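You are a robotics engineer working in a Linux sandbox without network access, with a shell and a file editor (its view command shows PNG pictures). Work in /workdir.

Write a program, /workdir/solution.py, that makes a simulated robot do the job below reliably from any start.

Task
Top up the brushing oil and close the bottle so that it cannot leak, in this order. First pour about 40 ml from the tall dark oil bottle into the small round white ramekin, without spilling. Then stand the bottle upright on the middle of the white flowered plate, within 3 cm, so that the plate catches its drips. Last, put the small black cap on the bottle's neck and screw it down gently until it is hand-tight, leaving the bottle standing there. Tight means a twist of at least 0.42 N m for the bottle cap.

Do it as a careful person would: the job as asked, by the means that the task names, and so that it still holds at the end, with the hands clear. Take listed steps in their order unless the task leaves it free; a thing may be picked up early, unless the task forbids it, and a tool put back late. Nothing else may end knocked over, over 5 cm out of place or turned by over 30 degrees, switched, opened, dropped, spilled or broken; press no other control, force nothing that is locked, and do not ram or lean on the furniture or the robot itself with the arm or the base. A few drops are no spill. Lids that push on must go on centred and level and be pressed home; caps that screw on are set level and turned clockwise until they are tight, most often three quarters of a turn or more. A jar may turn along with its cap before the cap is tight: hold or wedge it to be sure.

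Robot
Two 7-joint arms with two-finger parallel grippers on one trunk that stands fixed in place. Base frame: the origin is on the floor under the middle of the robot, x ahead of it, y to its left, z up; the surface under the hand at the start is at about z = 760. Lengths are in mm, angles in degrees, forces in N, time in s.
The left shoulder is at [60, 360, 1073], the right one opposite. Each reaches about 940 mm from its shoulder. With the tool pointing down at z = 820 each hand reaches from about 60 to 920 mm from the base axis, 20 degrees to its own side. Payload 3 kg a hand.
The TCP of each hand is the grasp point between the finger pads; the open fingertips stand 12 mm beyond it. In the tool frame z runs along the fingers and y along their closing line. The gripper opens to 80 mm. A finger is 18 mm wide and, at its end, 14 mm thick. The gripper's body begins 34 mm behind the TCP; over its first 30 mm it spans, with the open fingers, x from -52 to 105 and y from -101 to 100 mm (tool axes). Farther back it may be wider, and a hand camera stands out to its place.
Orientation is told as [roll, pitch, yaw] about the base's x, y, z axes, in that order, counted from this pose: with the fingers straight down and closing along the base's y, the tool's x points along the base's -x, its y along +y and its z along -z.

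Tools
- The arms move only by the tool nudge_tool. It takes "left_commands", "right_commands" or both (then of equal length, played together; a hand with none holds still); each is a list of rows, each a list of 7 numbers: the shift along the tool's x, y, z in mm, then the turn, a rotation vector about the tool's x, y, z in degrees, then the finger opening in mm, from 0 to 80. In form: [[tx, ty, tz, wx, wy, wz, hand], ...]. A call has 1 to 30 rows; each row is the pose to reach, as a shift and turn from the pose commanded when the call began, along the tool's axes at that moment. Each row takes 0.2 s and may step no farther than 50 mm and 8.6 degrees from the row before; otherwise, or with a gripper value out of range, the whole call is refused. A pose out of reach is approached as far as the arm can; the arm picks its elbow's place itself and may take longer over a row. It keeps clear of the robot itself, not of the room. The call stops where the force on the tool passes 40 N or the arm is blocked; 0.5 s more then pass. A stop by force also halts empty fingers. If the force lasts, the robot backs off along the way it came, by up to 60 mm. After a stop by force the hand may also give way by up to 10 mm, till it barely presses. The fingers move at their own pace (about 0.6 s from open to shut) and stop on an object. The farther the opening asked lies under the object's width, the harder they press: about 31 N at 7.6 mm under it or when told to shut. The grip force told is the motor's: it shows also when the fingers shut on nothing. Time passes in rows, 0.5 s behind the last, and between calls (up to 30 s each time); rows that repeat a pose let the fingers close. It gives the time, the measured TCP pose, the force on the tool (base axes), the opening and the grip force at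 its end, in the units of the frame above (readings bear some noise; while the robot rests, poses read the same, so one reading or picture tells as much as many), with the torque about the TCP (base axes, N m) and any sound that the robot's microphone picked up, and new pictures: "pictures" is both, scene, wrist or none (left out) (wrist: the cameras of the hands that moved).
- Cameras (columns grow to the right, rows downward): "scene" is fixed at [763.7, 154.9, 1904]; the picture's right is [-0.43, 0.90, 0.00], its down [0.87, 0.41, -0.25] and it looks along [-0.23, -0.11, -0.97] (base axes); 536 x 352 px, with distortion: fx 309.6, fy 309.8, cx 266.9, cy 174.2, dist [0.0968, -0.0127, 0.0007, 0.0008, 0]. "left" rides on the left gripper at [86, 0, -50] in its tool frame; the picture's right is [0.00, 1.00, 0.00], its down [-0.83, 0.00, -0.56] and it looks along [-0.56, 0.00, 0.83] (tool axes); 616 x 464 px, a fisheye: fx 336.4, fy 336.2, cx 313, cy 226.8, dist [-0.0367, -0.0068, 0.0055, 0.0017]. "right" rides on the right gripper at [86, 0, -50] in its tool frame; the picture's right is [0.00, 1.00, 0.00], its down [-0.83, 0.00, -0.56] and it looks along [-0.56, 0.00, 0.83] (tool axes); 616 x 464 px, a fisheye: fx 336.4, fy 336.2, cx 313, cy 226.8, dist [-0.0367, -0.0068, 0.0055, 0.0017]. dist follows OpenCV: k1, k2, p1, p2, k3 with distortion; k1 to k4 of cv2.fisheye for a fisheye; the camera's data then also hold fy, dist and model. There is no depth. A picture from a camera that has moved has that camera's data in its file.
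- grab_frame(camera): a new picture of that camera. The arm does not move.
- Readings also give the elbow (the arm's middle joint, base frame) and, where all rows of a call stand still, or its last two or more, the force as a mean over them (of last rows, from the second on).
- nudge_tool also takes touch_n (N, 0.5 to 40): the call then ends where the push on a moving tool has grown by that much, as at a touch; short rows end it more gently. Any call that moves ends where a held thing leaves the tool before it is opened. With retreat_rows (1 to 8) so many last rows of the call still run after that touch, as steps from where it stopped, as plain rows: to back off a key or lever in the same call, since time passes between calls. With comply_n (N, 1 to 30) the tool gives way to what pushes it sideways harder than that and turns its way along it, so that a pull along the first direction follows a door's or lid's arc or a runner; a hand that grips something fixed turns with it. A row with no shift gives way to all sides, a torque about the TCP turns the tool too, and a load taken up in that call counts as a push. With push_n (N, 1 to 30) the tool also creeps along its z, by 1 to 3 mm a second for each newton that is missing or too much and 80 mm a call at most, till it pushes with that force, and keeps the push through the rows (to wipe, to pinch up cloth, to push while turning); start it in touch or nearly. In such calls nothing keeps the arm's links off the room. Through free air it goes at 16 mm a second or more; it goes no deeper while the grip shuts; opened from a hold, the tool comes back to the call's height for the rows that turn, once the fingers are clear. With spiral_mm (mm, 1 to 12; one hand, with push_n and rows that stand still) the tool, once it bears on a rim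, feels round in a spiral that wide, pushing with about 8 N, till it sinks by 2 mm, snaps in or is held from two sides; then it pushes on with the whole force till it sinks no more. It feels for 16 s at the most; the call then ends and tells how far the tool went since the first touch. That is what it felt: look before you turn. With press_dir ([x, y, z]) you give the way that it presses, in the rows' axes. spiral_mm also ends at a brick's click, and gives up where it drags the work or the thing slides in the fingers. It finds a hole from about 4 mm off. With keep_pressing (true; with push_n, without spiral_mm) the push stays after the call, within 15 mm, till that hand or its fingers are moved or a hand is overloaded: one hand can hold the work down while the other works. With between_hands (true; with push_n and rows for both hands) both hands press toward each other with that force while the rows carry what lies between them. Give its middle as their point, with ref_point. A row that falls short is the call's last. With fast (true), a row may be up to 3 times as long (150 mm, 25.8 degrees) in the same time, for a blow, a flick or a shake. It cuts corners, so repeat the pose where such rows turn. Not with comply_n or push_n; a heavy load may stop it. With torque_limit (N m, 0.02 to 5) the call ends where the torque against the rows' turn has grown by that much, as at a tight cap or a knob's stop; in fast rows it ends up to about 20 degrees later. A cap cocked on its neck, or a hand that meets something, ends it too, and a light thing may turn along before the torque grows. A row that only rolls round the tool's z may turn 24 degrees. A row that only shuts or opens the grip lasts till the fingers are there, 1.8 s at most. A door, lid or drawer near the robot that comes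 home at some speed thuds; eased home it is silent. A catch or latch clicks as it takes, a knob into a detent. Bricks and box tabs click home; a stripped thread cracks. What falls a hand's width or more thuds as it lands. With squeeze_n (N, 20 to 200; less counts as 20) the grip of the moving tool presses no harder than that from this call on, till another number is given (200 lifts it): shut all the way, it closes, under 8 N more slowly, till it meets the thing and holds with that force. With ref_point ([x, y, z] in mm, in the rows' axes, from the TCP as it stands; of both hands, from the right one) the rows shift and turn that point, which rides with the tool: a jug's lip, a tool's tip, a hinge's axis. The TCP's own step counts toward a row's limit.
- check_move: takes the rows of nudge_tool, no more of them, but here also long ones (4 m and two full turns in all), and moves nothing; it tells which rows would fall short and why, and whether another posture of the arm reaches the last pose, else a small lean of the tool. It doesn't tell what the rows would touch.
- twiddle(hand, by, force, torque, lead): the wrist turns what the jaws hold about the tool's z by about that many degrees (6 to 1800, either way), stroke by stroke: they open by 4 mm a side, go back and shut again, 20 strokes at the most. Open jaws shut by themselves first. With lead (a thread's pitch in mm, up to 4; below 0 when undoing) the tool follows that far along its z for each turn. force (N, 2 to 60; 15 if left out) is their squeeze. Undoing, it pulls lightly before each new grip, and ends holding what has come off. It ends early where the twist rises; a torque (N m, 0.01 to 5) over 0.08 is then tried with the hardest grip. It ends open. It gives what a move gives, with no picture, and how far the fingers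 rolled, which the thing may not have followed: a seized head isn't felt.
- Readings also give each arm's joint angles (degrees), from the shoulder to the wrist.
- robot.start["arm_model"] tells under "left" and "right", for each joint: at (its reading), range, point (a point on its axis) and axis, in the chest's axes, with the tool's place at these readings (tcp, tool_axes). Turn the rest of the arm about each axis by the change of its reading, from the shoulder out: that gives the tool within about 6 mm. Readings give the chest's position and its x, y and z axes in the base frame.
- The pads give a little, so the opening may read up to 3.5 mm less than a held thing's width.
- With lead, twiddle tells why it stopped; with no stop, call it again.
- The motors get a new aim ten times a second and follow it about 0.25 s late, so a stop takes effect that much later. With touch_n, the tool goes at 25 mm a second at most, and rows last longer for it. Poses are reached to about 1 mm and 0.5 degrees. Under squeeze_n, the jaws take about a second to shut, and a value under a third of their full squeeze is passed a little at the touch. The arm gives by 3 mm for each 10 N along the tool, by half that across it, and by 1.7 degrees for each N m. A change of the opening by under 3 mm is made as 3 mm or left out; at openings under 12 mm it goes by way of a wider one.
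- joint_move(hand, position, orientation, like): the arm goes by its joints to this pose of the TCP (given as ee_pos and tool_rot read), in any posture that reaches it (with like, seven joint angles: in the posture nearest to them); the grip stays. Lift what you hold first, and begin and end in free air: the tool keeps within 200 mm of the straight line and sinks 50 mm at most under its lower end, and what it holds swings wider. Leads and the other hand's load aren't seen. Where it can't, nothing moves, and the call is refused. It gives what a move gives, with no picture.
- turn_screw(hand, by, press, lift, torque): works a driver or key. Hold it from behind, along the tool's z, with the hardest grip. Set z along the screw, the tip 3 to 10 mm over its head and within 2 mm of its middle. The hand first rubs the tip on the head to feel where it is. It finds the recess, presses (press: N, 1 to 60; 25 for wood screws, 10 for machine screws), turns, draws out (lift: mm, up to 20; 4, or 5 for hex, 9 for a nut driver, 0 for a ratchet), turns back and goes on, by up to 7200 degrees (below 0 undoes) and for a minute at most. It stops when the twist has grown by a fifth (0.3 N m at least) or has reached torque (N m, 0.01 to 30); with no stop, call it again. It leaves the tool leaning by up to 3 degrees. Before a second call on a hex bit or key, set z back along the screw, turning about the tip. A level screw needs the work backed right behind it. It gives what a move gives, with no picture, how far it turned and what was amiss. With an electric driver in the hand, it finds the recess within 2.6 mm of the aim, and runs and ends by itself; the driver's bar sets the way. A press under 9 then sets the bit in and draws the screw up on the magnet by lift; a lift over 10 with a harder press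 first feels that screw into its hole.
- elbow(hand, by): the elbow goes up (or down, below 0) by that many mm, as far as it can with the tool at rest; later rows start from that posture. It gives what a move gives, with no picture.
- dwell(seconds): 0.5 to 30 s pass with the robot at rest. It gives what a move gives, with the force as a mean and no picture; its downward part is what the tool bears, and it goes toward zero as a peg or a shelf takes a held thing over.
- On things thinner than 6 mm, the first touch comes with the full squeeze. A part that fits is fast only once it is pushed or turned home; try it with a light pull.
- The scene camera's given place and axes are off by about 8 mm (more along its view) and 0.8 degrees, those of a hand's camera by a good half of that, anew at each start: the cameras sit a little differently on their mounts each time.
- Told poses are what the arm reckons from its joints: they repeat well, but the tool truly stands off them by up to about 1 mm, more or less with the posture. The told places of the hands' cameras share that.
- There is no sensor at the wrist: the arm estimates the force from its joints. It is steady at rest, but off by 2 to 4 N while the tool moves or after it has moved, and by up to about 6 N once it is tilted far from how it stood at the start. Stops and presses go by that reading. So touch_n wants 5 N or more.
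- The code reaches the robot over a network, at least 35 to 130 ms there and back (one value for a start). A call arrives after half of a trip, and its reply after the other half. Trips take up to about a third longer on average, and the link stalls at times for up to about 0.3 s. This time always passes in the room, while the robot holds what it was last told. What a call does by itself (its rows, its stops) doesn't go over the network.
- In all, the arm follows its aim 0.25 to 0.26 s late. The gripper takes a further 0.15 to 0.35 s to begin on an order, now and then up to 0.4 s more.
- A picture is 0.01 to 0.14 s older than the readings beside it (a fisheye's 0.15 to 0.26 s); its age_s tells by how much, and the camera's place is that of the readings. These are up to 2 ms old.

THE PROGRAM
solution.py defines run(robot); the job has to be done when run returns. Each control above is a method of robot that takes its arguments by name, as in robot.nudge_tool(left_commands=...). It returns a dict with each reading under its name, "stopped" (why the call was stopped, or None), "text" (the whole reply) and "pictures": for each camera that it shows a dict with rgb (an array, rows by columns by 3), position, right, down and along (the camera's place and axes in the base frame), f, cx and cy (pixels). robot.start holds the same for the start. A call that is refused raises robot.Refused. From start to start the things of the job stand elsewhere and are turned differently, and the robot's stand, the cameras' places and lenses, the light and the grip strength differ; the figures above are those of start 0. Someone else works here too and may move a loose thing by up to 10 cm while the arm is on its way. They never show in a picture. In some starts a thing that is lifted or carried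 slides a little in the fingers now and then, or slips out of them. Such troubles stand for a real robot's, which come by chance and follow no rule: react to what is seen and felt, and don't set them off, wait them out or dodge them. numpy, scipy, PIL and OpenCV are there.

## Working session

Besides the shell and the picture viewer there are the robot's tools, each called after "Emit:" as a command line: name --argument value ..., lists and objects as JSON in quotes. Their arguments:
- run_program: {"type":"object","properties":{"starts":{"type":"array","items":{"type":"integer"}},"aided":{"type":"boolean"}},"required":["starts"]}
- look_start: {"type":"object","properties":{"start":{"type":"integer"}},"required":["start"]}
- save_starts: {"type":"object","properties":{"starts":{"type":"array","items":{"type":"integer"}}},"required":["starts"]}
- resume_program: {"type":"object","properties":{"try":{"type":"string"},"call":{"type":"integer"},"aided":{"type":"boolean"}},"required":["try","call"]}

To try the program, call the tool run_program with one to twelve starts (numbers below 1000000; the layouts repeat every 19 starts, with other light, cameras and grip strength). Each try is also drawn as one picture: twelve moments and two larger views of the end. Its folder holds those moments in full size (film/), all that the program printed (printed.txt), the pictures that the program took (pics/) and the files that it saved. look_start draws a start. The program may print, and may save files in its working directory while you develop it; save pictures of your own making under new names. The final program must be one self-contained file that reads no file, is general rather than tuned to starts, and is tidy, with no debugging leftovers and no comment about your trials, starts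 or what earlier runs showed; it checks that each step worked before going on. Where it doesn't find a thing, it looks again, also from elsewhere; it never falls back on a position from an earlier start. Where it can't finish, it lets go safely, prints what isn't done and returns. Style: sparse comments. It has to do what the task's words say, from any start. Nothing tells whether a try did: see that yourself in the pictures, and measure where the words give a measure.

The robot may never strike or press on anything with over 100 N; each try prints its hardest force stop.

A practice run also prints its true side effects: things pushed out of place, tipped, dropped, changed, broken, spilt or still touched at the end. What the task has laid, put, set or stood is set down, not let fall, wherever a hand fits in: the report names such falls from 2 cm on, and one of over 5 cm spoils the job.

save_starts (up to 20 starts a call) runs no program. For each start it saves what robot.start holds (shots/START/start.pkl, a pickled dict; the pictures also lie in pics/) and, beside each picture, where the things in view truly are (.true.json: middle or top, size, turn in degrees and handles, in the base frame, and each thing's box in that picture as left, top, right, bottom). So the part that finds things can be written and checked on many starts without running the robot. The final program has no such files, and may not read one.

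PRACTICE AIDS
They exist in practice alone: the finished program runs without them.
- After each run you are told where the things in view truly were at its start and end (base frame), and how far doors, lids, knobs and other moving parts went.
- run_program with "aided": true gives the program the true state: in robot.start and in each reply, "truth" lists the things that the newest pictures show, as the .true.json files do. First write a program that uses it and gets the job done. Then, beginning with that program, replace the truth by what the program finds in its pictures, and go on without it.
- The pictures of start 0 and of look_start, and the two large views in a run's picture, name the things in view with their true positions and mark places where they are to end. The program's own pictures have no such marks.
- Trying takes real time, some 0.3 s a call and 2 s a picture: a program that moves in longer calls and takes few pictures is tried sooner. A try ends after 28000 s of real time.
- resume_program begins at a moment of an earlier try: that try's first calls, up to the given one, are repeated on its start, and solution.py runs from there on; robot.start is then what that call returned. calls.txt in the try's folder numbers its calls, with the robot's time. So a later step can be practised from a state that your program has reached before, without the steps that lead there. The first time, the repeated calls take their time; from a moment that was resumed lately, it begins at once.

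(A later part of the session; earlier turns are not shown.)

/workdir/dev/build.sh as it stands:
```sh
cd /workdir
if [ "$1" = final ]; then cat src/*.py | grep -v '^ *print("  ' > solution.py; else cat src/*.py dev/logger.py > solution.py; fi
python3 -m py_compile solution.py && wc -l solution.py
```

```bash
cd /workdir && cat src/g_job.py
```

```text
# ---------------------------------------------------------------- the job

PORTION_ML = 40.0
TIGHT_NM = 0.6
THREAD_LEAD, LEAST_TURN = 3.6, 160.0
BOTTLE_WIDTH, CAP_WIDTH, CAP_OPENING = 58.0, 32.5, 54.0
TOURS = {"left": [((520, 200, 1220), 0, 25), ((740, 270, 1200), -85, 5), ((520, 300, 1170), -35, -15)],
         "right": [((440, -330, 1220), 0, 25), ((700, -380, 1200), 75, 5), ((430, -430, 1150), 40, -15)]}
FITTERS = {"plate": fit_round(PLATE), "ramekin": fit_round(RIM), "cap": fit_cap}
FINDERS = {"bottle": find_bottle, "plate": find_plate, "ramekin": find_ramekin, "cap": find_cap}


class Gauge:
    """Reads what was added to the ramekin off its far wall, from a camera that stands still."""

    RADIUS, HEIGHTS = 37.5, np.arange(4, 40, 0.2)

    def __init__(self, view, ramekin):
        angles = bearing(ramekin - view.place) + np.arange(-66, 67, 2.0)
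        self.wall = ring(ramekin, self.RADIUS, angles)[:, None] + self.HEIGHTS[:, None] * UP
        self.levels = [self.HEIGHTS[np.argmax(np.median(self._rises(view), axis=0) * (self.HEIGHTS < 33))]]

    def _rises(self, view):
        blue = view.look_up(cv2.GaussianBlur(view.rgb[..., 2], (0, 0), 0.7), self.wall)[0]
        return ndimage.gaussian_filter1d(blue, 3, axis=1, order=1)

    def added(self, view):
        """Goes by the strips of wall that look most alike, which leaves out glints, the stream and the bottle."""
        near = abs(self.HEIGHTS - self.levels[-1] - 1.5) < 5.5
        strips = unit(self._rises(view)[:, near])
        typical = np.median(strips, axis=0)
        for left_out in (50, 40):
            likeness = strips @ typical
            typical = strips[likeness >= np.percentile(likeness, left_out)].mean(0)
        self.levels.append(np.average(self.HEIGHTS[near], weights=np.maximum(typical - 0.4 * typical.max(), 1e-9)))
        return (self.levels[-1] - np.mean(self.levels[1:7])) * np.pi * self.RADIUS ** 2 / 1000


class Job:
    def __init__(self, robot):
        self.rig = Rig(robot)
        self.places, self.origins, self.holds, self.gauges, self.bumps = {}, {}, {}, {}, []
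        self.rig.clutter = Clutter(self.rig.first_views.values(), self.places)
        self.bottle_yaw, self.cap_top, self.poured, self.screwed = 0.0, UP, 0.0, 0.0
        self.surveyed = self.cap_barred = self.capped = self.tight = False
        self.carrier, self.capper, self.state, self.lookout = "right", None, None, None

    @property
    def helper(self):
        return OTHER[self.carrier]

    def steps_left(self):
        steps = [("look over the table", self.survey, self.surveyed),
                 ("pour the oil", self.pour, self.poured > PORTION_ML - 4),
                 ("stand the bottle on the plate", self.stand_on_plate, self.off_centre() < 20),
                 ("screw the cap on", self.close_bottle, self.tight)]
        return [(name, step) for name, step, done in steps if not done]

    def off_centre(self):
        known = {"bottle", "plate"} <= self.places.keys()
        return norm((self.places["bottle"] - self.places["plate"])[:2]) if known else np.inf

    # Looking

    def survey(self):
        rig = self.rig
        seen = {hand: [rig.first_views[hand]] for hand in HANDS}
        for hand in HANDS:
            for p, yaw, pitch in TOURS[hand]:
                rig.glide(hand, [(np.array(p, float), downward(yaw, pitch))], step=45, swing=8, rest=3)
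                seen[hand].append(rig.look(hand))
        views = seen["left"] + seen["right"]
        corners = {hand: agreed_corners(seen[hand]) for hand in HANDS}
        fits = []
        for _ in range(3):
            fit_mounts(rig.mounts, corners, [fit for fit in fits if fit])
            fits = [self.note(name, FINDERS[name](views)) for name in ("bottle", "plate", "ramekin")]
        self.note("cap", find_cap(views))
        self.note("mill", find_mill(views, self.places.get("bottle", np.zeros(3))))
        rig.clutter, self.surveyed = Clutter(views, self.places), True
        if {"bottle", "plate", "cap"} <= self.places.keys():
            self.free_cap()

    def note(self, name, fit):
        if fit and name == "cap":
            axis, view = fit.R[:, 2], min((edges[0] for edges in fit.edges), key=lambda view: norm(view.place - fit.p))
            upturned = axis @ self.cap_top < -0.3 or axis[2] > 0.9 and looks_hollow(view, fit.p)
            self.cap_top = -axis if upturned else axis
            self.stands(name, fit.p + CAP_HEIGHT / 2 * axis, fit.R)
        elif fit:
            self.stands(name, fit.p, fit.R)
        print("  note", name, fit and (fit.x, round(fit.support, 2), fit.count))
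        return fit

    def stands(self, name, p, R):
        on_plate = name in ("bottle", "cap") and "plate" in self.places and norm((p - self.places["plate"])[:2]) < 70
        self.places[name] = at_height(p, TABLE + PLATE_FLOOR * on_plate)
        if name == "bottle":
            self.bottle_yaw = bearing(R[:, 0])

    def refind(self, name, views):
        """Looks for a thing where it was, then round there."""
        p = self.places[name]
        if name == "bottle":
            fit, lead = Fit(BOTTLE, views, standing(p[2], self.bottle_yaw), p[:2], [20, 20]), 0.22
        else:
            fit, lead = FITTERS[name](views, p), 0.1
        if fit.support < 0.75 or fit.count < 25:
            found = FINDERS[name](views, around(p, 130))
            if fit.support < 0.6 or fit.count < 25 or found and found.support > fit.support + lead:
                fit = found
        return self.note(name, fit)

    def search(self, name):
        """Looks the table over patch by patch, nearest to the thing's last place first."""
        patches = np.array([(x, y, TABLE) for x in (780, 400) for y in (150, -100, -350)])
        for patch in patches[np.argsort(norm(patches - self.places.get(name, patches[0])))]:
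            with suppress(Unfinished):
                lookouts = Lookouts(self.rig, self.helper, ring(patch, 170, range(0, 360, 45)), (20, 40), (430, 560))
                self.watch(lookouts, from_aside(self.rig.random.uniform(0, 360), 0))
                if self.note(name, FINDERS[name]([self.rig.look(self.helper)], around(patch, 260))):
                    return
        raise Unfinished(f"the {name} was not found")

    def know(self, *names):
        for name in names:
            if name not in self.places:
                self.search(name)

    def balls(self, hand):
        return self.rig.balls(hand, self.holds.get(hand, STEADY).balls)

    def swept(self, path):
        hold = self.holds.get(self.carrier, at_bottle(140, shape=BOTTLE_BALLS))
        return self.balls(self.carrier)[None] if path is None else self.rig.arms[self.carrier].balls(path, hold.balls)

    def make_way(self, path):
        self.rig.park(self.helper, self.balls(self.carrier), self.swept(path).reshape(-1, 4))

    def watch(self, lookouts, liking=np.zeros_like, path=None):
        """Brings the helper to its best lookout, out of the way of the carrier's coming path."""
        self.lookout = lookouts, liking, path
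        self.rig.settle(self.helper, lookouts.q, lookouts.costs(self.swept(path), liking), self.balls(self.carrier))

    def watch_bottle(self, foot, heading, path=None):
        axis = foot + np.arange(0, BOTTLE_HEIGHT + BOTTLE_LIFT, 30.0)[:, None] * UP
        points = np.r_[axis, ring(foot, 100, range(0, 360, 45))]
        self.watch(Lookouts(self.rig, self.helper, points, (45, 58), (400, 480)), from_aside(heading, 90), path)

    def views(self, first=None):
        """The helper's picture and, as long as more are asked for, pictures from two other sides."""
        yield (view := first or self.rig.look(self.helper))
        for _ in range(2):
            self.lookout[0].shun(view.place)
            self.watch(*self.lookout)
            yield (view := self.rig.look(self.helper))

    def observe(self, measure, view=None):
        return next(filter(None, map(measure, self.views(view))), None)

    def has_moved(self, name, slack, view=None):
        before = self.places[name]
        if not self.observe(lambda view: self.refind(name, [view]), view):
            self.search(name)
            return True
        return norm(self.places[name] - before) > slack

    # Holding and letting go

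    def holding(self, hand):
        width = self.rig.width(hand)
        return -5 < width - BOTTLE_WIDTH < 12 if hand == self.carrier else abs(width - CAP_WIDTH) < 3.5

    def lift_off(self, name, hand, hold):
        self.holds[hand], self.origins[name] = hold, self.places.pop(name)

    def release(self, hand):
        self.rig.grip(hand, 80 if hand == self.carrier else CAP_OPENING)
        self.holds.pop(hand, None)

    def set_down(self, name, hand, lowest=TABLE - 12):
        """Lowers what the hand holds until it bears on something, and lets go."""
        rig, hold = self.rig, self.holds[hand]
        foot, force, step = (MIDDLE, 9, 2.0) if name == "bottle" else (0, 6, 1.3)
        if self.holding(hand):
            height = hold.thing(*rig.pose(hand))[0][2] - foot - lowest
            rig.shift(hand, -height * UP, step=step, rest=0, touch_n=force)
            print("  set down", name, str(rig.now["stopped"])[:90], hold.thing(*rig.pose(hand))[0])
        self.stands(name, *hold.thing(*rig.pose(hand)))
        self.release(hand)

    def put_back(self, name, hand):
        rig, hold, origin = self.rig, self.holds[hand], self.origins[name]
        state = hold.state(*rig.pose(hand))
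        spots, routes = ((origin, self.places["plate"]), bottle_over) if name == "bottle" else ((origin,), cap_onto)
        over = not state[4] and any(norm((state[:3] - spot)[:2]) < 25 for spot in spots)
        if self.holding(hand) and not over:
            plan = self.plan_from(hand, state, [Leg(routes(origin), hold, others=self.balls(OTHER[hand]))])
            rig.carry(hand, hold, plan.routes[0][:3], step=22, swing=4.5)
        if self.holding(hand) and name == "cap":
            rig.shift(hand, min(TABLE + 70 - rig.pose(hand)[0][2], 0) * UP)
        self.set_down(name, hand)

    def withdraw(self, hand):
        """Takes an empty hand out from among the things."""
        p, R = self.rig.aims[hand]
        if abs(R[2, 2]) < 0.3 and norm((p - self.places.get("bottle", p))[:2]) < 60:
            self.rig.glide(hand, [(p + up * UP - back * toward(bearing(R[:, 2])), R) for up, back in WAY_OUT], step=20)
        elif self.rig.clutter.gap(np.r_[p, 0][None, None])[0] < 60:
            self.rig.shift(hand, 90 * UP, step=20)

    def let_go(self):
        """Puts down whatever is held, and takes both hands out from among the things."""
        for name, hand in (("cap", self.helper), ("bottle", self.carrier)):
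            for _ in range(3):
                with suppress(Unfinished):
                    if hand in self.holds and name not in self.places:
                        self.put_back(name, hand)
                    if not self.rig.openings[hand]:
                        self.release(hand)
                    self.withdraw(hand)
                    break
                with suppress(Unfinished):
                    self.rig.park(OTHER[hand], self.balls(hand))
        if self.holds:
            raise Unfinished("what is held could not be put down")

    def plan_from(self, hand, state, legs):
        """Plans the first two legs, with an eye to as many of the later ones as can be had."""
        for count in range(max(len(legs), 2), 1, -1):
            if plan := self.rig.plan(hand, [(0.0, self.rig.joints(hand), state)], legs[:count]):
                print("  plan", count, len(legs), round(plan.cost, 2), plan.routes[0][-1])
                return plan
        raise Unfinished(f"there is no free way for the {hand} hand")

    # Taking the bottle

    def plate_legs(self, _hand, hold):
        return standing_legs(self.places["plate"] + PLATE_FLOOR * UP, hold)

    def gauge_lookouts(self, hand):
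        ramekin = self.places["ramekin"]
        points = np.r_[rings(ramekin + 20 * UP, [Gauge.RADIUS], 20), rings(ramekin + 110 * UP, [80], 60)]
        if hand not in self.gauges or norm(self.gauges[hand].points[0] - points[0]) > 10:
            self.gauges[hand] = Lookouts(self.rig, hand, points, (40, 52), (210, 260, 320))
        return self.gauges[hand]

    def pour_legs(self, hand, hold):
        def watchable(postures):
            swept = self.rig.arms[hand].balls(postures[[-6, -5, -3, -1]], hold.balls)
            azimuth = bearing(swept[-1, -1] - swept[-1, -2])
            return self.gauge_lookouts(OTHER[hand]).costs(swept, from_aside(azimuth, 105)).min(initial=HOPELESS)

        return [Leg(to_ramekin(self.rig.clutter), hold, ["bottle"], judge=watchable),
                Leg(tilt_back(self.rig.clutter), hold, ["bottle"]), *self.plate_legs(hand, hold)]

    def grasps(self, holds, later_legs):
        """Ways to take the bottle, as (hand, hold, plan), best first; squarely on two faces if that can be had."""
        rig, options = self.rig, []
        for skew in (0, 13, -13, 24, -24):
            for hand, (hold, price), quarter in itertools.product(HANDS, holds, range(0, 360, 90)):
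                way = approach(upright(self.places["bottle"] + MIDDLE * UP, wrap(self.bottle_yaw + quarter + skew)))
                if abs(wrap(way[0][3] - bearing(way[0][:3] - rig.arms[hand].shoulder))) < 135:
                    legs = [Leg(lambda _: [(way, price)], hold, ["bottle"]), *later_legs(hand, hold)]
                    if plan := rig.plan(hand, rig.starts(hand, way[:1], hold, 200), legs):
                        options.append((hand, hold, plan))
            if options:
                return sorted(options, key=lambda option: option[2].cost)
        raise Unfinished("no hand can get at the bottle")

    def take_bottle(self, choose_grasp, grasp=None):
        rig = self.rig
        for _ in range(5):
            self.let_go()
            (hand, hold, plan), grasp = grasp or choose_grasp(), None
            if hand == self.helper:
                self.make_way(None)
            self.carrier, planned, yaw = hand, plan.routes[0][-1], self.bottle_yaw
            print("  grasp", hand, hold.offset[2] + MIDDLE, planned, round(plan.cost, 2))
            self.watch_bottle(self.places["bottle"], planned[3], np.concatenate(plan.paths[:2]))
            rig.reach(hand, plan.paths[0][:1], self.balls(self.helper))
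            behind = [plan.routes[0][0]]
            for step in range(1, 6):
                fit = self.refind("bottle", [rig.look(h) for h in (HANDS if step < 5 else [self.helper])])
                state = upright(self.places["bottle"] + MIDDLE * UP, planned[3] + wrap(self.bottle_yaw - yaw, 90))
                if not fit or norm((state - planned)[:2]) > 9 or abs((state - planned)[3]) > 12:
                    break
                if step < 5:
                    behind.append(approach(state)[step])
                    rig.carry(hand, hold, behind[-1:], step=20, opening=80)
            else:
                rig.grip(hand, 0)
                if self.holding(hand):
< truncated lines 294-508 >
...p, i in itertools.product(tips, np.argsort(costs)[:3]):
                spot = spots[i] + at_cap(lean + tip).offset - turn("y", tip) @ hold.offset
                for route, price in cap_ways(state, spot, (70, 200, OVER_NECK, MEETING[2] - TABLE), tip):
                    yield route, price + costs[i]
        return [Leg(routes, hold, ["cap"], others)]

    def hand_over_legs(self, hand, hold, others):
        return [Leg(cap_held_out(hand), hold, ["cap"], others)]

    def drawing_legs(self, _hand, hold, others):
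        return [Leg(cap_drawn(self.rig.clutter), hold, ["cap"], others)]

    def steadying_grasp(self):
        """The grasp on the bottle that leaves the other hand the best way with the cap, and the cost of both."""
        unhindered = {hand: self.plan_cap(OTHER[hand], self.neck_legs)[0] for hand in HANDS}
        grasps = self.grasps([(STEADY, 0.0)], no_legs)
        best, least = grasps[0], HOPELESS
        for hand, hold, plan in sorted(grasps, key=lambda grasp: grasp[2].cost + unhindered[grasp[0]]):
            if plan.cost + unhindered[hand] + 1 < least:
                steadying = self.rig.arms[hand].balls(plan.joints)[0]
                cost = plan.cost + self.plan_cap(OTHER[hand], self.neck_legs, steadying)[0]
                print("  steady option", hand, plan.state[3], round(plan.cost, 2), round(unhindered[hand], 2), round(cost, 2))
                if cost < least:
                    best, least = (hand, hold, plan), cost
        return best, least

    def spot_cap(self):
        self.know("cap")
        for _ in range(3):
            if not self.holds and norm(self.places["cap"] - self.rig.arms[self.helper].shoulder) > 1030:
                self.carrier = self.helper
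                self.step_back()
            points = rings(self.places["cap"], (20, 100), 45)
            self.watch(Lookouts(self.rig, self.helper, points, (15, 35), (260, 340, 430, 560)))
            view = self.rig.look(self.helper)
            self.rig.clutter.carve([view])
            if not self.has_moved("cap", 80, view):
                break

    def sink(self, hold, state, opening):
        """Lowers the helper's empty hand. A pose in which it meets something is not tried again."""
        rig, hand = self.rig, self.helper
        if rig.carry(hand, hold, [state], step=5, opening=opening, touch_n=14):
            print("  bump", rig.now["stopped"])
            self.bumps.append(rig.pose(hand))
            rig.shift(hand, 110 * UP, step=15)
            raise Halted("the hand met something on its way to the cap")

    def reach_cap(self, later_legs):
        """Brings the helper's open fingers round the cap. Gives the hold and the cap's route from there."""
        rig, hand, way_up = self.rig, self.helper, round(self.cap_top[2])
        for _ in range(5):
            _, hold, plan = self.plan_cap(hand, later_legs, self.balls(self.carrier))
            self.cap_barred = not plan
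            if not plan:
                raise Unfinished("the cap is out of reach")
            rig.reach(hand, plan.paths[0][:1], self.balls(self.carrier))
            above, planned = plan.routes[0]
            print("  cap plan", hand, round(plan.cost, 2), hold.offset, above, plan.state, self.cap_top)
            for height in (90, 35, 0):
                seen = self.capped or self.refind("cap", [rig.look(hand)])
                skew = min(wrap(self.cap_yaws() - planned[3]), key=abs)
                moved = norm(self.places["cap"] - planned[:3]) > 12 or abs(skew) > 12
                if not seen or moved or round(self.cap_top[2]) != way_up:
                    break
                state = upright(self.places["cap"] + height * UP, planned[3] + skew)
                self.sink(hold, state, CAP_OPENING)
            else:
                return hold, [state, *plan.routes[1][1:]]
            rig.carry(hand, hold, [above], step=20)
            if not seen:
                self.spot_cap()
            if round(self.cap_top[2]) != way_up:
                raise Unfinished("the cap lies another way up than it seemed")
        raise Unfinished("the cap did not stay put")

    def fetch_cap(self, later_legs):
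        hold, route = self.reach_cap(later_legs)
        self.rig.grip(self.helper, 0)
        self.lift_off("cap", self.helper, hold)
        return self.carry_cap(route)

    def carry_cap(self, route):
        """Brings the cap just over the route's end, and gives that end."""
        hand, hold = self.helper, self.holds[self.helper]
        if self.holding(hand):
            with suppress(Halted):
                self.rig.carry(hand, hold, [*route[:-1], raised(route[-1], SEAT_DEPTH + 14)], swing=8)
                if self.holding(hand):
                    self.cap_top = hold.tool(route[-1])[1] @ hold.tool(route[0])[1].T @ self.cap_top
                    return route[-1]
        self.cap_top = UP
        raise Unfinished("the cap's way was barred" if self.holding(hand) else "the cap slipped from the fingers")

    def hand_cap_over(self):
        """The free hand takes the cap from its other end, with the fingers crosswise. Gives its route from there."""
        rig, giver, taker, hold = self.rig, self.helper, self.carrier, at_cap(0)
        end, axes = self.holds[giver].thing(*rig.pose(giver))
        inward = np.r_[80 * axes[:, 2], 0, 0, 0]
        tcp = end + (CAP_HEIGHT - hold.offset[2]) * axes[:, 2]
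        befores = [hold.state(tcp, axes @ turn("z", quarter)) - inward for quarter in (90, -90)]
        leg = Leg(lambda state: [([state, state + inward], 0.0)], hold, others=self.balls(giver))
        plan = rig.plan(taker, rig.starts(taker, befores, hold, 150), [leg, *self.aside_legs(taker, hold, NO_BALLS)])
        print("  hand over", plan and (round(plan.cost, 2), plan.routes[0][-1], plan.state))
        rig.reach(taker, plan.paths[0][:1] if plan else [], self.balls(giver))
        rig.carry(taker, hold, plan.routes[0], step=10, opening=CAP_OPENING)
        rig.grip(taker, 0)
        self.release(giver)
        self.carrier, self.holds[taker] = giver, hold
        rig.shift(giver, inward[:3], step=15)
        rig.park(giver, self.balls(taker), rig.arms[taker].balls(plan.paths[1]).reshape(-1, 4))
        return plan.routes[1]

    def best_mover(self, legs, holds=CAP_HOLDS):
        return min((self.plan_cap(hand, legs, holds=holds)[0], hand) for hand in HANDS)

    def call_on(self, legs, holds=CAP_HOLDS):
        """Makes the hand that is best for this the helper, and tells whether there is one."""
        cost, hand = self.best_mover(legs, holds)
        if cost < HOPELESS:
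            self.carrier = OTHER[hand]
            self.rig.park(self.carrier, self.balls(hand), np.r_[MEETING, 200][None])
        return cost < HOPELESS

    def draw_cap_out(self):
        """Draws a hemmed-in cap into the open, under a fingertip."""
        rig, hand = self.rig, self.helper
        _, hold, plan = self.plan_cap(hand, self.drawing_legs, self.balls(self.carrier), TIP_HOLDS)
        rig.reach(hand, plan.paths[0][:1] if plan else [], self.balls(self.carrier))
        start, end, above = plan.routes[1]
        print("  draw", hand, round(plan.cost, 2), hold.offset, start, end)
        self.sink(hold, raised(start, 25), 80)
        rig.shift(hand, -36 * UP, step=1.3, rest=0, touch_n=6)
        rig.shift(hand, (end - start)[:3], step=4, push_n=7, press_dir=(-UP @ rig.aims[hand][1]).tolist())
        rig.carry(hand, hold, [above], step=20)
        self.places["cap"] = end[:3]

    def move_cap_aside(self):
        legs = self.hand_over_legs if self.cap_top[2] < -0.5 else self.aside_legs
        for attempt in range(2):
            if attempt:
                self.move_bottle_aside()
            if self.call_on(legs):
                self.lay_cap_aside(legs)
                return self.spot_cap()
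            if self.call_on(self.drawing_legs, TIP_HOLDS):
                self.draw_cap_out()
                return self.spot_cap()
        raise Unfinished("the cap is out of reach")

    def lay_cap_aside(self, legs):
        """An upturned cap is righted on the way, by passing from hand to hand."""
        state = self.fetch_cap(legs)
        if legs == self.hand_over_legs:
            state = self.carry_cap(self.hand_cap_over())
        self.set_down("cap", self.helper, state[2] - 12)
        self.withdraw(self.helper)

    def hindrance(self, bottle, legs=no_legs, holds=CAP_HOLDS):
        """How hard the cap would be to get at with the bottle standing there."""
        home, self.places["bottle"] = self.places["bottle"], bottle
        cost = self.best_mover(legs, holds)[0]
        self.places["bottle"] = home
        return cost

    def free_cap(self):
        """Moves the cap aside now if the bottle, once on the plate, would bar the way to it."""
        later = self.hindrance(self.places["plate"])
        print("  free cap", later)
        if later > 1.2 and self.hindrance(self.places["bottle"]) < later - 0.2:
            self.move_cap_aside()

    def move_bottle_aside(self):
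        spots = self.rig.clutter.bare_spots(self.places["plate"])
        spots = spots[np.argsort(norm(spots - at_height(MEETING, TABLE)) - 0.5 * norm(spots - self.places["cap"]))]
        for spot in spots[:10]:
            if self.hindrance(spot) < 1.5 or self.hindrance(spot, self.drawing_legs, TIP_HOLDS) < 4:
                break
        else:
            raise Unfinished("the cap is out of reach")
        self.pick_up_bottle(lambda _hand, hold: standing_legs(spot, hold))
        plan = self.plan_from(self.carrier, self.state, standing_legs(spot, self.holds[self.carrier]))
        self.make_way(plan.paths[0])
        self.move_bottle([*plan.routes[0], raised(plan.routes[1][-1], 45)])
        self.set_down("bottle", self.carrier)
        self.step_back()

    def seat_cap(self, seated):
        """Feels the cap onto the neck and lets go, so that it settles level."""
        rig, hand, hold = self.rig, self.helper, self.holds[self.helper]
        for ahead in (0, 4, -4):
            rig.carry(hand, hold, [raised(seated, SEAT_DEPTH + 10, ahead)], step=10)
            free = rig.force(hand)
            rig.shift(hand, -(SEAT_DEPTH + 16) * UP, step=1.5, rest=0, touch_n=6)
            touched = height = hold.thing(*rig.pose(hand))[0][2] - seated[2]
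            if self.holding(hand) and touched > SEAT_DEPTH - 4:
                rig.shift(hand, 0.0, rest=4, push_n=8, spiral_mm=6, press_dir=(-UP @ rig.aims[hand][1]).tolist())
                height = hold.thing(*rig.pose(hand))[0][2] - seated[2]
            sunk, caught = max(SEAT_DEPTH, touched) - height > 4, norm((rig.force(hand) - free)[:2]) > 9
            print("  seat", touched, height, rig.force(hand) - free, hold.thing(*rig.pose(hand))[0] - seated[:3])
            if sunk or caught or not self.holding(hand):
                self.release(hand)
                self.capped, self.screwed = True, 0.0
                return seated
        raise Unfinished("the cap would not go onto the neck")

    def start_thread(self, state):
        rig, hand, hold = self.rig, self.helper, at_cap(0)
        route = self.plan_from(hand, state, [Leg(first_turn, hold, ["cap"], self.balls(self.carrier))]).routes[0]
        rig.carry(hand, hold, route[:2], swing=8, opening=CAP_OPENING)
        rig.grip(hand, 0)
        if not self.holding(hand):
            self.capped, self.cap_top = False, UP
            self.stands("cap", *rig.pose(hand))
            raise Unfinished("the cap is not on the neck")
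        before = rig.pose(hand)[1]
        rig.carry(hand, hold, route[1:], swing=8, push_n=6, torque_limit=0.35)
        self.screwed += to_rotvec(before.T @ rig.pose(hand)[1])[2]
        print("  first", rig.now["stopped"], self.screwed, rig.force(hand))

    def twiddle(self, by, torque):
        """Tells whether the twist rose to the torque."""
        rig, hand = self.rig, self.helper
        lead = THREAD_LEAD if by > 0 else -THREAD_LEAD
        stopped = rig.call("twiddle", hand, by=float(by), force=25, torque=float(torque), lead=lead)
        self.screwed += np.sign(by) * abs(rig.now.get("fingers rolled", 0.0))
        print("  twiddle", stopped, self.screwed, rig.pose(hand)[0])
        self.release(hand)
        return "torque asked" in (stopped or "")

    def screw_cap(self, state):
        """A twist that rises too soon means a cocked cap: it is backed off and started anew."""
        for torque in TIGHT_NM - np.array([0, 0.03, 0.06]):
            self.start_thread(state)
            firm = self.twiddle(540, torque)
            if firm and self.screwed > LEAST_TURN:
                self.tight = True
                return print(f"The cap is tight at {torque:.2f} N m after {self.screwed:.0f} degrees.")
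            if firm:
                self.twiddle(-self.screwed - 45, torque)
                self.screwed = 0.0
            state = upright(self.seat(), at_cap(0).state(*self.rig.pose(self.helper))[3])
        raise Unfinished("the cap did not come tight")

    def ready_cap(self):
        """Gets the cap upright and within reach. Gives the grasp that steadies the bottle meanwhile."""
        if not self.capped:
            self.spot_cap()
        for moves in range(6):
            if self.cap_top[2] > 0.5:
                grasp, cost = self.steadying_grasp()
                if self.capped or cost < 3.5 + 2 * moves and not self.cap_barred:
                    return grasp
                self.capper = OTHER[grasp[0]]
            self.move_cap_aside()
            if self.off_centre() > 20:
                self.stand_on_plate()
                self.step_back()
        raise Unfinished("the cap could not be set upright")

    def close_bottle(self):
        self.step_back()
        self.take_bottle(lambda: self.steadying_grasp()[0], self.ready_cap())
        self.has_moved("plate", 0)
        if self.off_centre() > 20:
            raise Unfinished("the bottle is off the plate's middle")
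        seated = self.reach_cap(self.neck_legs)[1][0] if self.capped else self.seat_cap(self.fetch_cap(self.neck_legs))
        self.screw_cap(seated)
        self.let_go()
        self.watch_bottle(self.places["bottle"], self.state[3])
        self.check_standing()

    def step_back(self):
        with suppress(Unfinished):
            self.let_go()
        for hand in (self.helper, self.carrier):
            with suppress(Unfinished):
                if hand not in self.holds:
                    self.rig.park(hand, self.balls(OTHER[hand]))


def run(robot):
    job = Job(robot)
    for _ in range(14):
        if not job.steps_left() or job.rig.knocks > 3:
            break
        name, step = job.steps_left()[0]
        try:
            step()
        except (Unfinished, ValueError, LookupError) as setback:
            print(f"Setback in the step '{name}': {setback}.")
            job.step_back()
    job.step_back()
    print(f"Not done: {'; '.join(name for name, _ in job.steps_left())}." if job.steps_left() else "Done.")
```

```bash
cd /workdir && sed -n 290,512p src/g_job.py
```

```text
                    rig.carry(hand, hold, behind[-1:], step=20, opening=80)
            else:
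                rig.grip(hand, 0)
                if self.holding(hand):
                    self.holds[hand], self.state = hold, behind[-1]
                    middle, axes = hold.thing(*rig.pose(hand))
                    return self.stands("bottle", middle + axes[:, 0] * ((state[:3] - middle) @ axes[:, 0]), axes)
                self.release(hand)
            rig.carry(hand, hold, behind[::-1])
            self.size_up_bottle()
        raise Unfinished("the bottle could not be gripped")

    def size_up_bottle(self):
        """Finds the bottle anew; how it is turned shows only from several sides."""
        self.has_moved("bottle", 0)
        self.watch_bottle(self.places["bottle"], self.bottle_yaw)
        fit = fit_bottle([self.rig.look(self.carrier), *self.views()], self.places["bottle"])
        self.note("bottle", fit.support > 0.5 and fit)

    def pick_up_bottle(self, later_legs):
        def legs(hand, hold):
            lifted = Hold(hold.offset, hold.R, BOTTLE_BALLS)
            return [Leg(single((BOTTLE_LIFT, 0)), hold, ["bottle"]), *later_legs(hand, lifted)]

        self.know("bottle", "ramekin", "plate")
        for _ in range(5):
            self.take_bottle(lambda: self.grasps(CARRY_HOLDS, legs)[0])
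            hand, hold, standing_state = self.carrier, self.holds[self.carrier], self.state
            self.lift_off("bottle", hand, Hold(hold.offset, hold.R, BOTTLE_BALLS))
            with suppress(Halted):
                for height in (35, BOTTLE_LIFT):
                    self.move_bottle([raised(standing_state, height)], step=15)
                    if not self.check_bottle():
                        break
                else:
                    return
            self.let_go()
            self.has_moved("bottle", 0)
        raise Unfinished("the bottle kept slipping")

    def move_bottle(self, route, step=22, rest=2):
        self.rig.carry(self.carrier, self.holds[self.carrier], route, step=step, swing=4.5, rest=rest)
        self.state = np.array(route[-1])

    def sag(self):
        """How far the bottle's heavy foot has swung down in the fingers."""
        return np.degrees(np.arcsin(-self.holds[self.carrier].R[2, 2])) - GRIP_LEAN

    def fit_held(self, view, slides=range(0, 70, 14)):
        """Finds how far the bottle has slid and swung in the fingers."""
        pose, hold = self.rig.pose(self.carrier), self.holds[self.carrier]
        axes, height, fits = hold.thing(*pose)[1], hold.offset[2] + MIDDLE, []
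        # Of a tipped bottle little more than the neck is in view, which does not tell a shift from a swing.
        spread = (15, 5, 1.5, 4, 3) if axes[2, 2] > 0.8 else [15, 1, 1.2, 4, 1]

        def place(x):
            swung = axes @ turn("y", x[3])
            return pose[0] + swung @ [x[1], x[2], -x[0]], swung @ turn("z", x[4])

        for slid, swing in itertools.product(slides, (0, -7)):
            fits.append(Fit(BOTTLE, [view], place, [height + slid, 4, 0, swing, 0], spread, (12, 6, 3, 2)))
            if fits[-1].support > 0.85:
                break
        fit = max(fits, key=lambda fit: fit.support + 0.06 * (fit is fits[0]))
        print("  held", fit.x, [round(f.support, 2) for f in fits], fit.count)
        return fit if fit.support > 0.55 and fit.count > 40 else None

    def refit_hold(self, fit):
        hand, middle = self.carrier, fit.p + MIDDLE * fit.R[:, 2]
        self.holds[hand] = self.holds[hand].refitted(*self.rig.pose(hand), middle, fit.R @ turn("z", -fit.x[4]))

    def check_bottle(self, view=None):
        """Takes in how the bottle sits in the fingers, and tells whether it is held well."""
        fit = self.holding(self.carrier) and self.observe(self.fit_held, view)
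        if not fit:
            return False
        self.refit_hold(fit)
        return fit.x[0] < 158 and abs(self.sag()) < 6

    # Pouring

    def pour(self):
        for _ in range(8):
            if self.poured > PORTION_ML - 4:
                return print(f"Poured {self.poured:.0f} ml.")
            if self.carrier not in self.holds:
                self.pick_up_bottle(self.pour_legs)
            plan = self.plan_from(self.carrier, self.state, self.pour_legs(self.carrier, self.holds[self.carrier]))
            azimuth, _, spin = plan.routes[0][-1][3:]
            self.make_way(plan.paths[0])
            self.move_bottle(plan.routes[0][:3])
            self.watch(self.gauge_lookouts(self.helper), from_aside(azimuth, 105), plan.paths[1][::-1])
            if self.has_moved("ramekin", 6):
                continue
            states = pour_states(self.rig.clutter, azimuth, spin)
            try:
                self.move_bottle(states[:1])
                self.check_bottle()
                if not self.has_moved("ramekin", 6):
                    self.trickle(states)
            finally:
                self.move_bottle([*states[POUR_TILTS < self.state[4]][::-1], above_ramekin(states)])
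        raise Unfinished(f"only {self.poured:.0f} ml were poured")

    def follow_slide(self, view):
        """Takes in a slide that has moved the bottle's mouth. Gives the bottle's tilt."""
        middle, axes = self.holds[self.carrier].thing(*self.rig.pose(self.carrier))
        fit = self.fit_held(view, [0])
        credible = fit and fit.support > 0.65 and self.sag() - fit.x[3] > -2
        if credible and norm(fit.p + BOTTLE_HEIGHT * fit.R[:, 2] - middle - MIDDLE * axes[:, 2]) > 8:
            self.refit_hold(fit)
            print("  slid")
            return np.degrees(np.arccos(fit.R[2, 2]))
        return self.state[4]

    def trickle(self, states):
        """Tips the bottle bit by bit, going by the rise of the oil. Ends early if the ramekin moves."""
        rig, ramekin, before = self.rig, self.places["ramekin"], self.poured
        gauge = Gauge(rig.look(self.helper), ramekin)

        def tip(tilt, rest=0):
            self.move_bottle([[np.interp(tilt, POUR_TILTS, column) for column in states.T]], rest=rest)
            view = rig.look(self.helper)
            rim = Fit(RIM, [view], standing(TABLE), ramekin[:2], [10, 10], (5, 3))
            if rim.support < 0.45 or norm(rim.p - ramekin) > 2:
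                return None
            self.poured = before + gauge.added(view)
            print("  tip", round(tilt, 2), rig.now["clock"], round(self.poured, 1), round(gauge.levels[-1], 2), round(rim.support, 2))
            return view

        tilt, readings = POUR_TILTS[0] + 2, []
        while view := tip(tilt):
            readings.append((rig.now["clock"], self.poured))
            (then, earlier), missing = readings[-3:][0], PORTION_ML - self.poured
            flow = (self.poured - earlier) / max(rig.now["clock"] - then, 1.0)
            if missing < 0.45 * flow:
                tip(tilt - 7, rest=10)
                return
            tilt = self.follow_slide(view)
            if self.poured - before < 1.5:
                tilt += np.interp(tilt, [72, 84], [1.8, 0.25 + 0.25 * missing / PORTION_ML])
            else:
                tilt += np.clip(0.1 * (np.clip(missing / 4, 2, 3.5) - flow), -0.5, 0.25)
            if tilt > POUR_TILTS[-1] or len(readings) > 200 or not self.holding(self.carrier):
                raise Unfinished(f"the bottle gave only {self.poured:.0f} ml")

    # Standing the bottle on the plate

    def bring_to_plate(self):
        for _ in range(6):
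            plan = self.plan_from(self.carrier, self.state, self.plate_legs(self.carrier, self.holds[self.carrier]))
            above = plan.routes[0][-1]
            self.make_way(plan.paths[0])
            self.move_bottle(plan.routes[0])
            self.watch_bottle(self.places["plate"], above[3], plan.paths[1])
            for height in (45, 12):
                view = self.rig.look(self.helper)
                self.check_bottle(view)
                if self.has_moved("plate", 8, view):
                    self.move_bottle([above])
                    break
                middle = self.places["plate"] + (PLATE_FLOOR + MIDDLE + height) * UP
                self.move_bottle([upright(middle, above[3])], step=12)
            else:
                return self.set_down("bottle", self.carrier)
        raise Unfinished("the plate did not stay put")

    def check_standing(self):
        if not self.observe(lambda view: self.refind("bottle", [view])):
            self.places.pop("bottle")
            raise Unfinished("the bottle is not seen standing")
        print(f"The bottle stands {self.off_centre():.0f} mm from the plate's middle.")

    def stand_on_plate(self):
        if self.carrier not in self.holds:
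            self.pick_up_bottle(self.plate_legs)
        self.bring_to_plate()
        self.let_go()
        self.check_standing()

    # The cap

    def seat(self):
        return self.places["bottle"] + (BOTTLE_HEIGHT - SEAT_DEPTH) * UP

    def cap_yaws(self):
        """A lying cap is taken across its axis, a standing one any way round."""
        return np.arange(-180, 180, 10) if abs(self.cap_top[2]) > 0.5 else bearing(self.cap_top) + np.array([0, 180])

    def bumped(self, p, R):
        return any(norm((p - at)[:2]) < 15 and norm(to_rotvec(R.T @ axes)) < 25 for at, axes in self.bumps)

    def plan_cap(self, hand, later_legs, others=NO_BALLS, holds=CAP_HOLDS):
        """The best way for a hand to take the cap and go on with it, as (cost, hold, plan)."""
        rig, options = self.rig, [(HOPELESS, None, None)]
        if self.capped:
            self.places["cap"] = self.seat()
        above = [upright(self.places["cap"] + OVER_CAP * UP, yaw) for yaw in self.cap_yaws()]
        for hold, price in holds:
            starts = rig.starts(hand, above, hold, 220 // len(above))
            legs = [Leg(single((-OVER_CAP, 0)), hold, ["cap"], others), *later_legs(hand, hold, others)]
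            if plan := rig.plan(hand, [start for start in starts if not self.bumped(*hold.tool(start[2]))], legs):
                options.append((plan.cost + price, hold, plan))
        return min(options, key=lambda option: option[0])

    def neck_legs(self, _hand, hold, others):
        return [Leg(cap_onto(self.seat()), hold, ["cap"], others), Leg(first_turn, at_cap(0), ["cap"], others)]

    def aside_legs(self, hand, hold, others):
        """To bare table beside the plate. A lying cap is set down tipped, so that it settles upright."""
        spots = self.rig.clutter.bare_spots(self.places["plate"])
        prices = norm((spots - self.rig.arms[self.capper or hand].shoulder - 400 * toward(0))[:, :2]) / 400
        lean = np.degrees(np.arcsin(-hold.R[0, 2]))

        def routes(state):
            top = self.cap_top @ hold.thing(*hold.tool(state))[1]
            tips = [0] if abs(top[2]) > 0.5 else [tip for tip in CAP_LEANS - lean if (turn("y", tip) @ top)[2] > 0.83]
            costs = prices + norm((spots - state[:3])[:, :2]) / 800
            for tip, i in itertools.product(tips, np.argsort(costs)[:3]):
                spot = spots[i] + at_cap(lean + tip).offset - turn("y", tip) @ hold.offset
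                for route, price in cap_ways(state, spot, (70, 200, OVER_NECK, MEETING[2] - TABLE), tip):
                    yield route, price + costs[i]
        return [Leg(routes, hold, ["cap"], others)]
```

```bash
cd /workdir && sed -i 's/else \[15, 1, 1.2, 4, 1\]/else (15, 1, 1.2, 4, 1)/' src/g_job.py && grep -n "spread" src/*.py && cp -r src bak/src_1320 && sh dev/build.sh && export OMP_NUM_THREADS=1 OPENBLAS_NUM_THREADS=1 && (timeout 560 python3 dev/sim.py 0 2 8 > /tmp/sim0.txt 2>&1; tail -n 12 /tmp/sim0.txt | cut -c1-200)
```

```text
src/b_view.py:160:    spread = np.tile([0.35] * 3 + [3.0] * 3, 2)
src/b_view.py:163:        out = [x[:12] / spread]
src/c_find.py:77:    def __init__(self, solid, views, place, x, spread, reaches=(9, 5, 3, 3)):
src/c_find.py:80:        bounds = first - 3 * np.array(spread), first + 3 * np.array(spread)
src/c_find.py:87:            self.x = least_squares(lambda x: np.r_[self.misses(*place(x)), (x - first) / spread], self.x,
src/c_find.py:88:                                   bounds=bounds, loss="cauchy", f_scale=reach / 4, x_scale=spread, max_nfev=8).x
src/g_job.py:343:        spread = (15, 5, 1.5, 4, 3) if axes[2, 2] > 0.8 else (15, 1, 1.2, 4, 1)
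src/g_job.py:350:            fits.append(Fit(BOTTLE, [view], place, [height + slid, 4, 0, swing, 0], spread, (12, 6, 3, 2)))
1900 solution.py
0 2 29s calls 150 pics 82 gaps [12. 29.] rcr gauge 1.00 z45 d288 a60 h44 Done.
0 8 13s calls 131 pics 78 gaps [16. 19.] lr gauge 1.00 z34 d244 a80 h44 Done.
```

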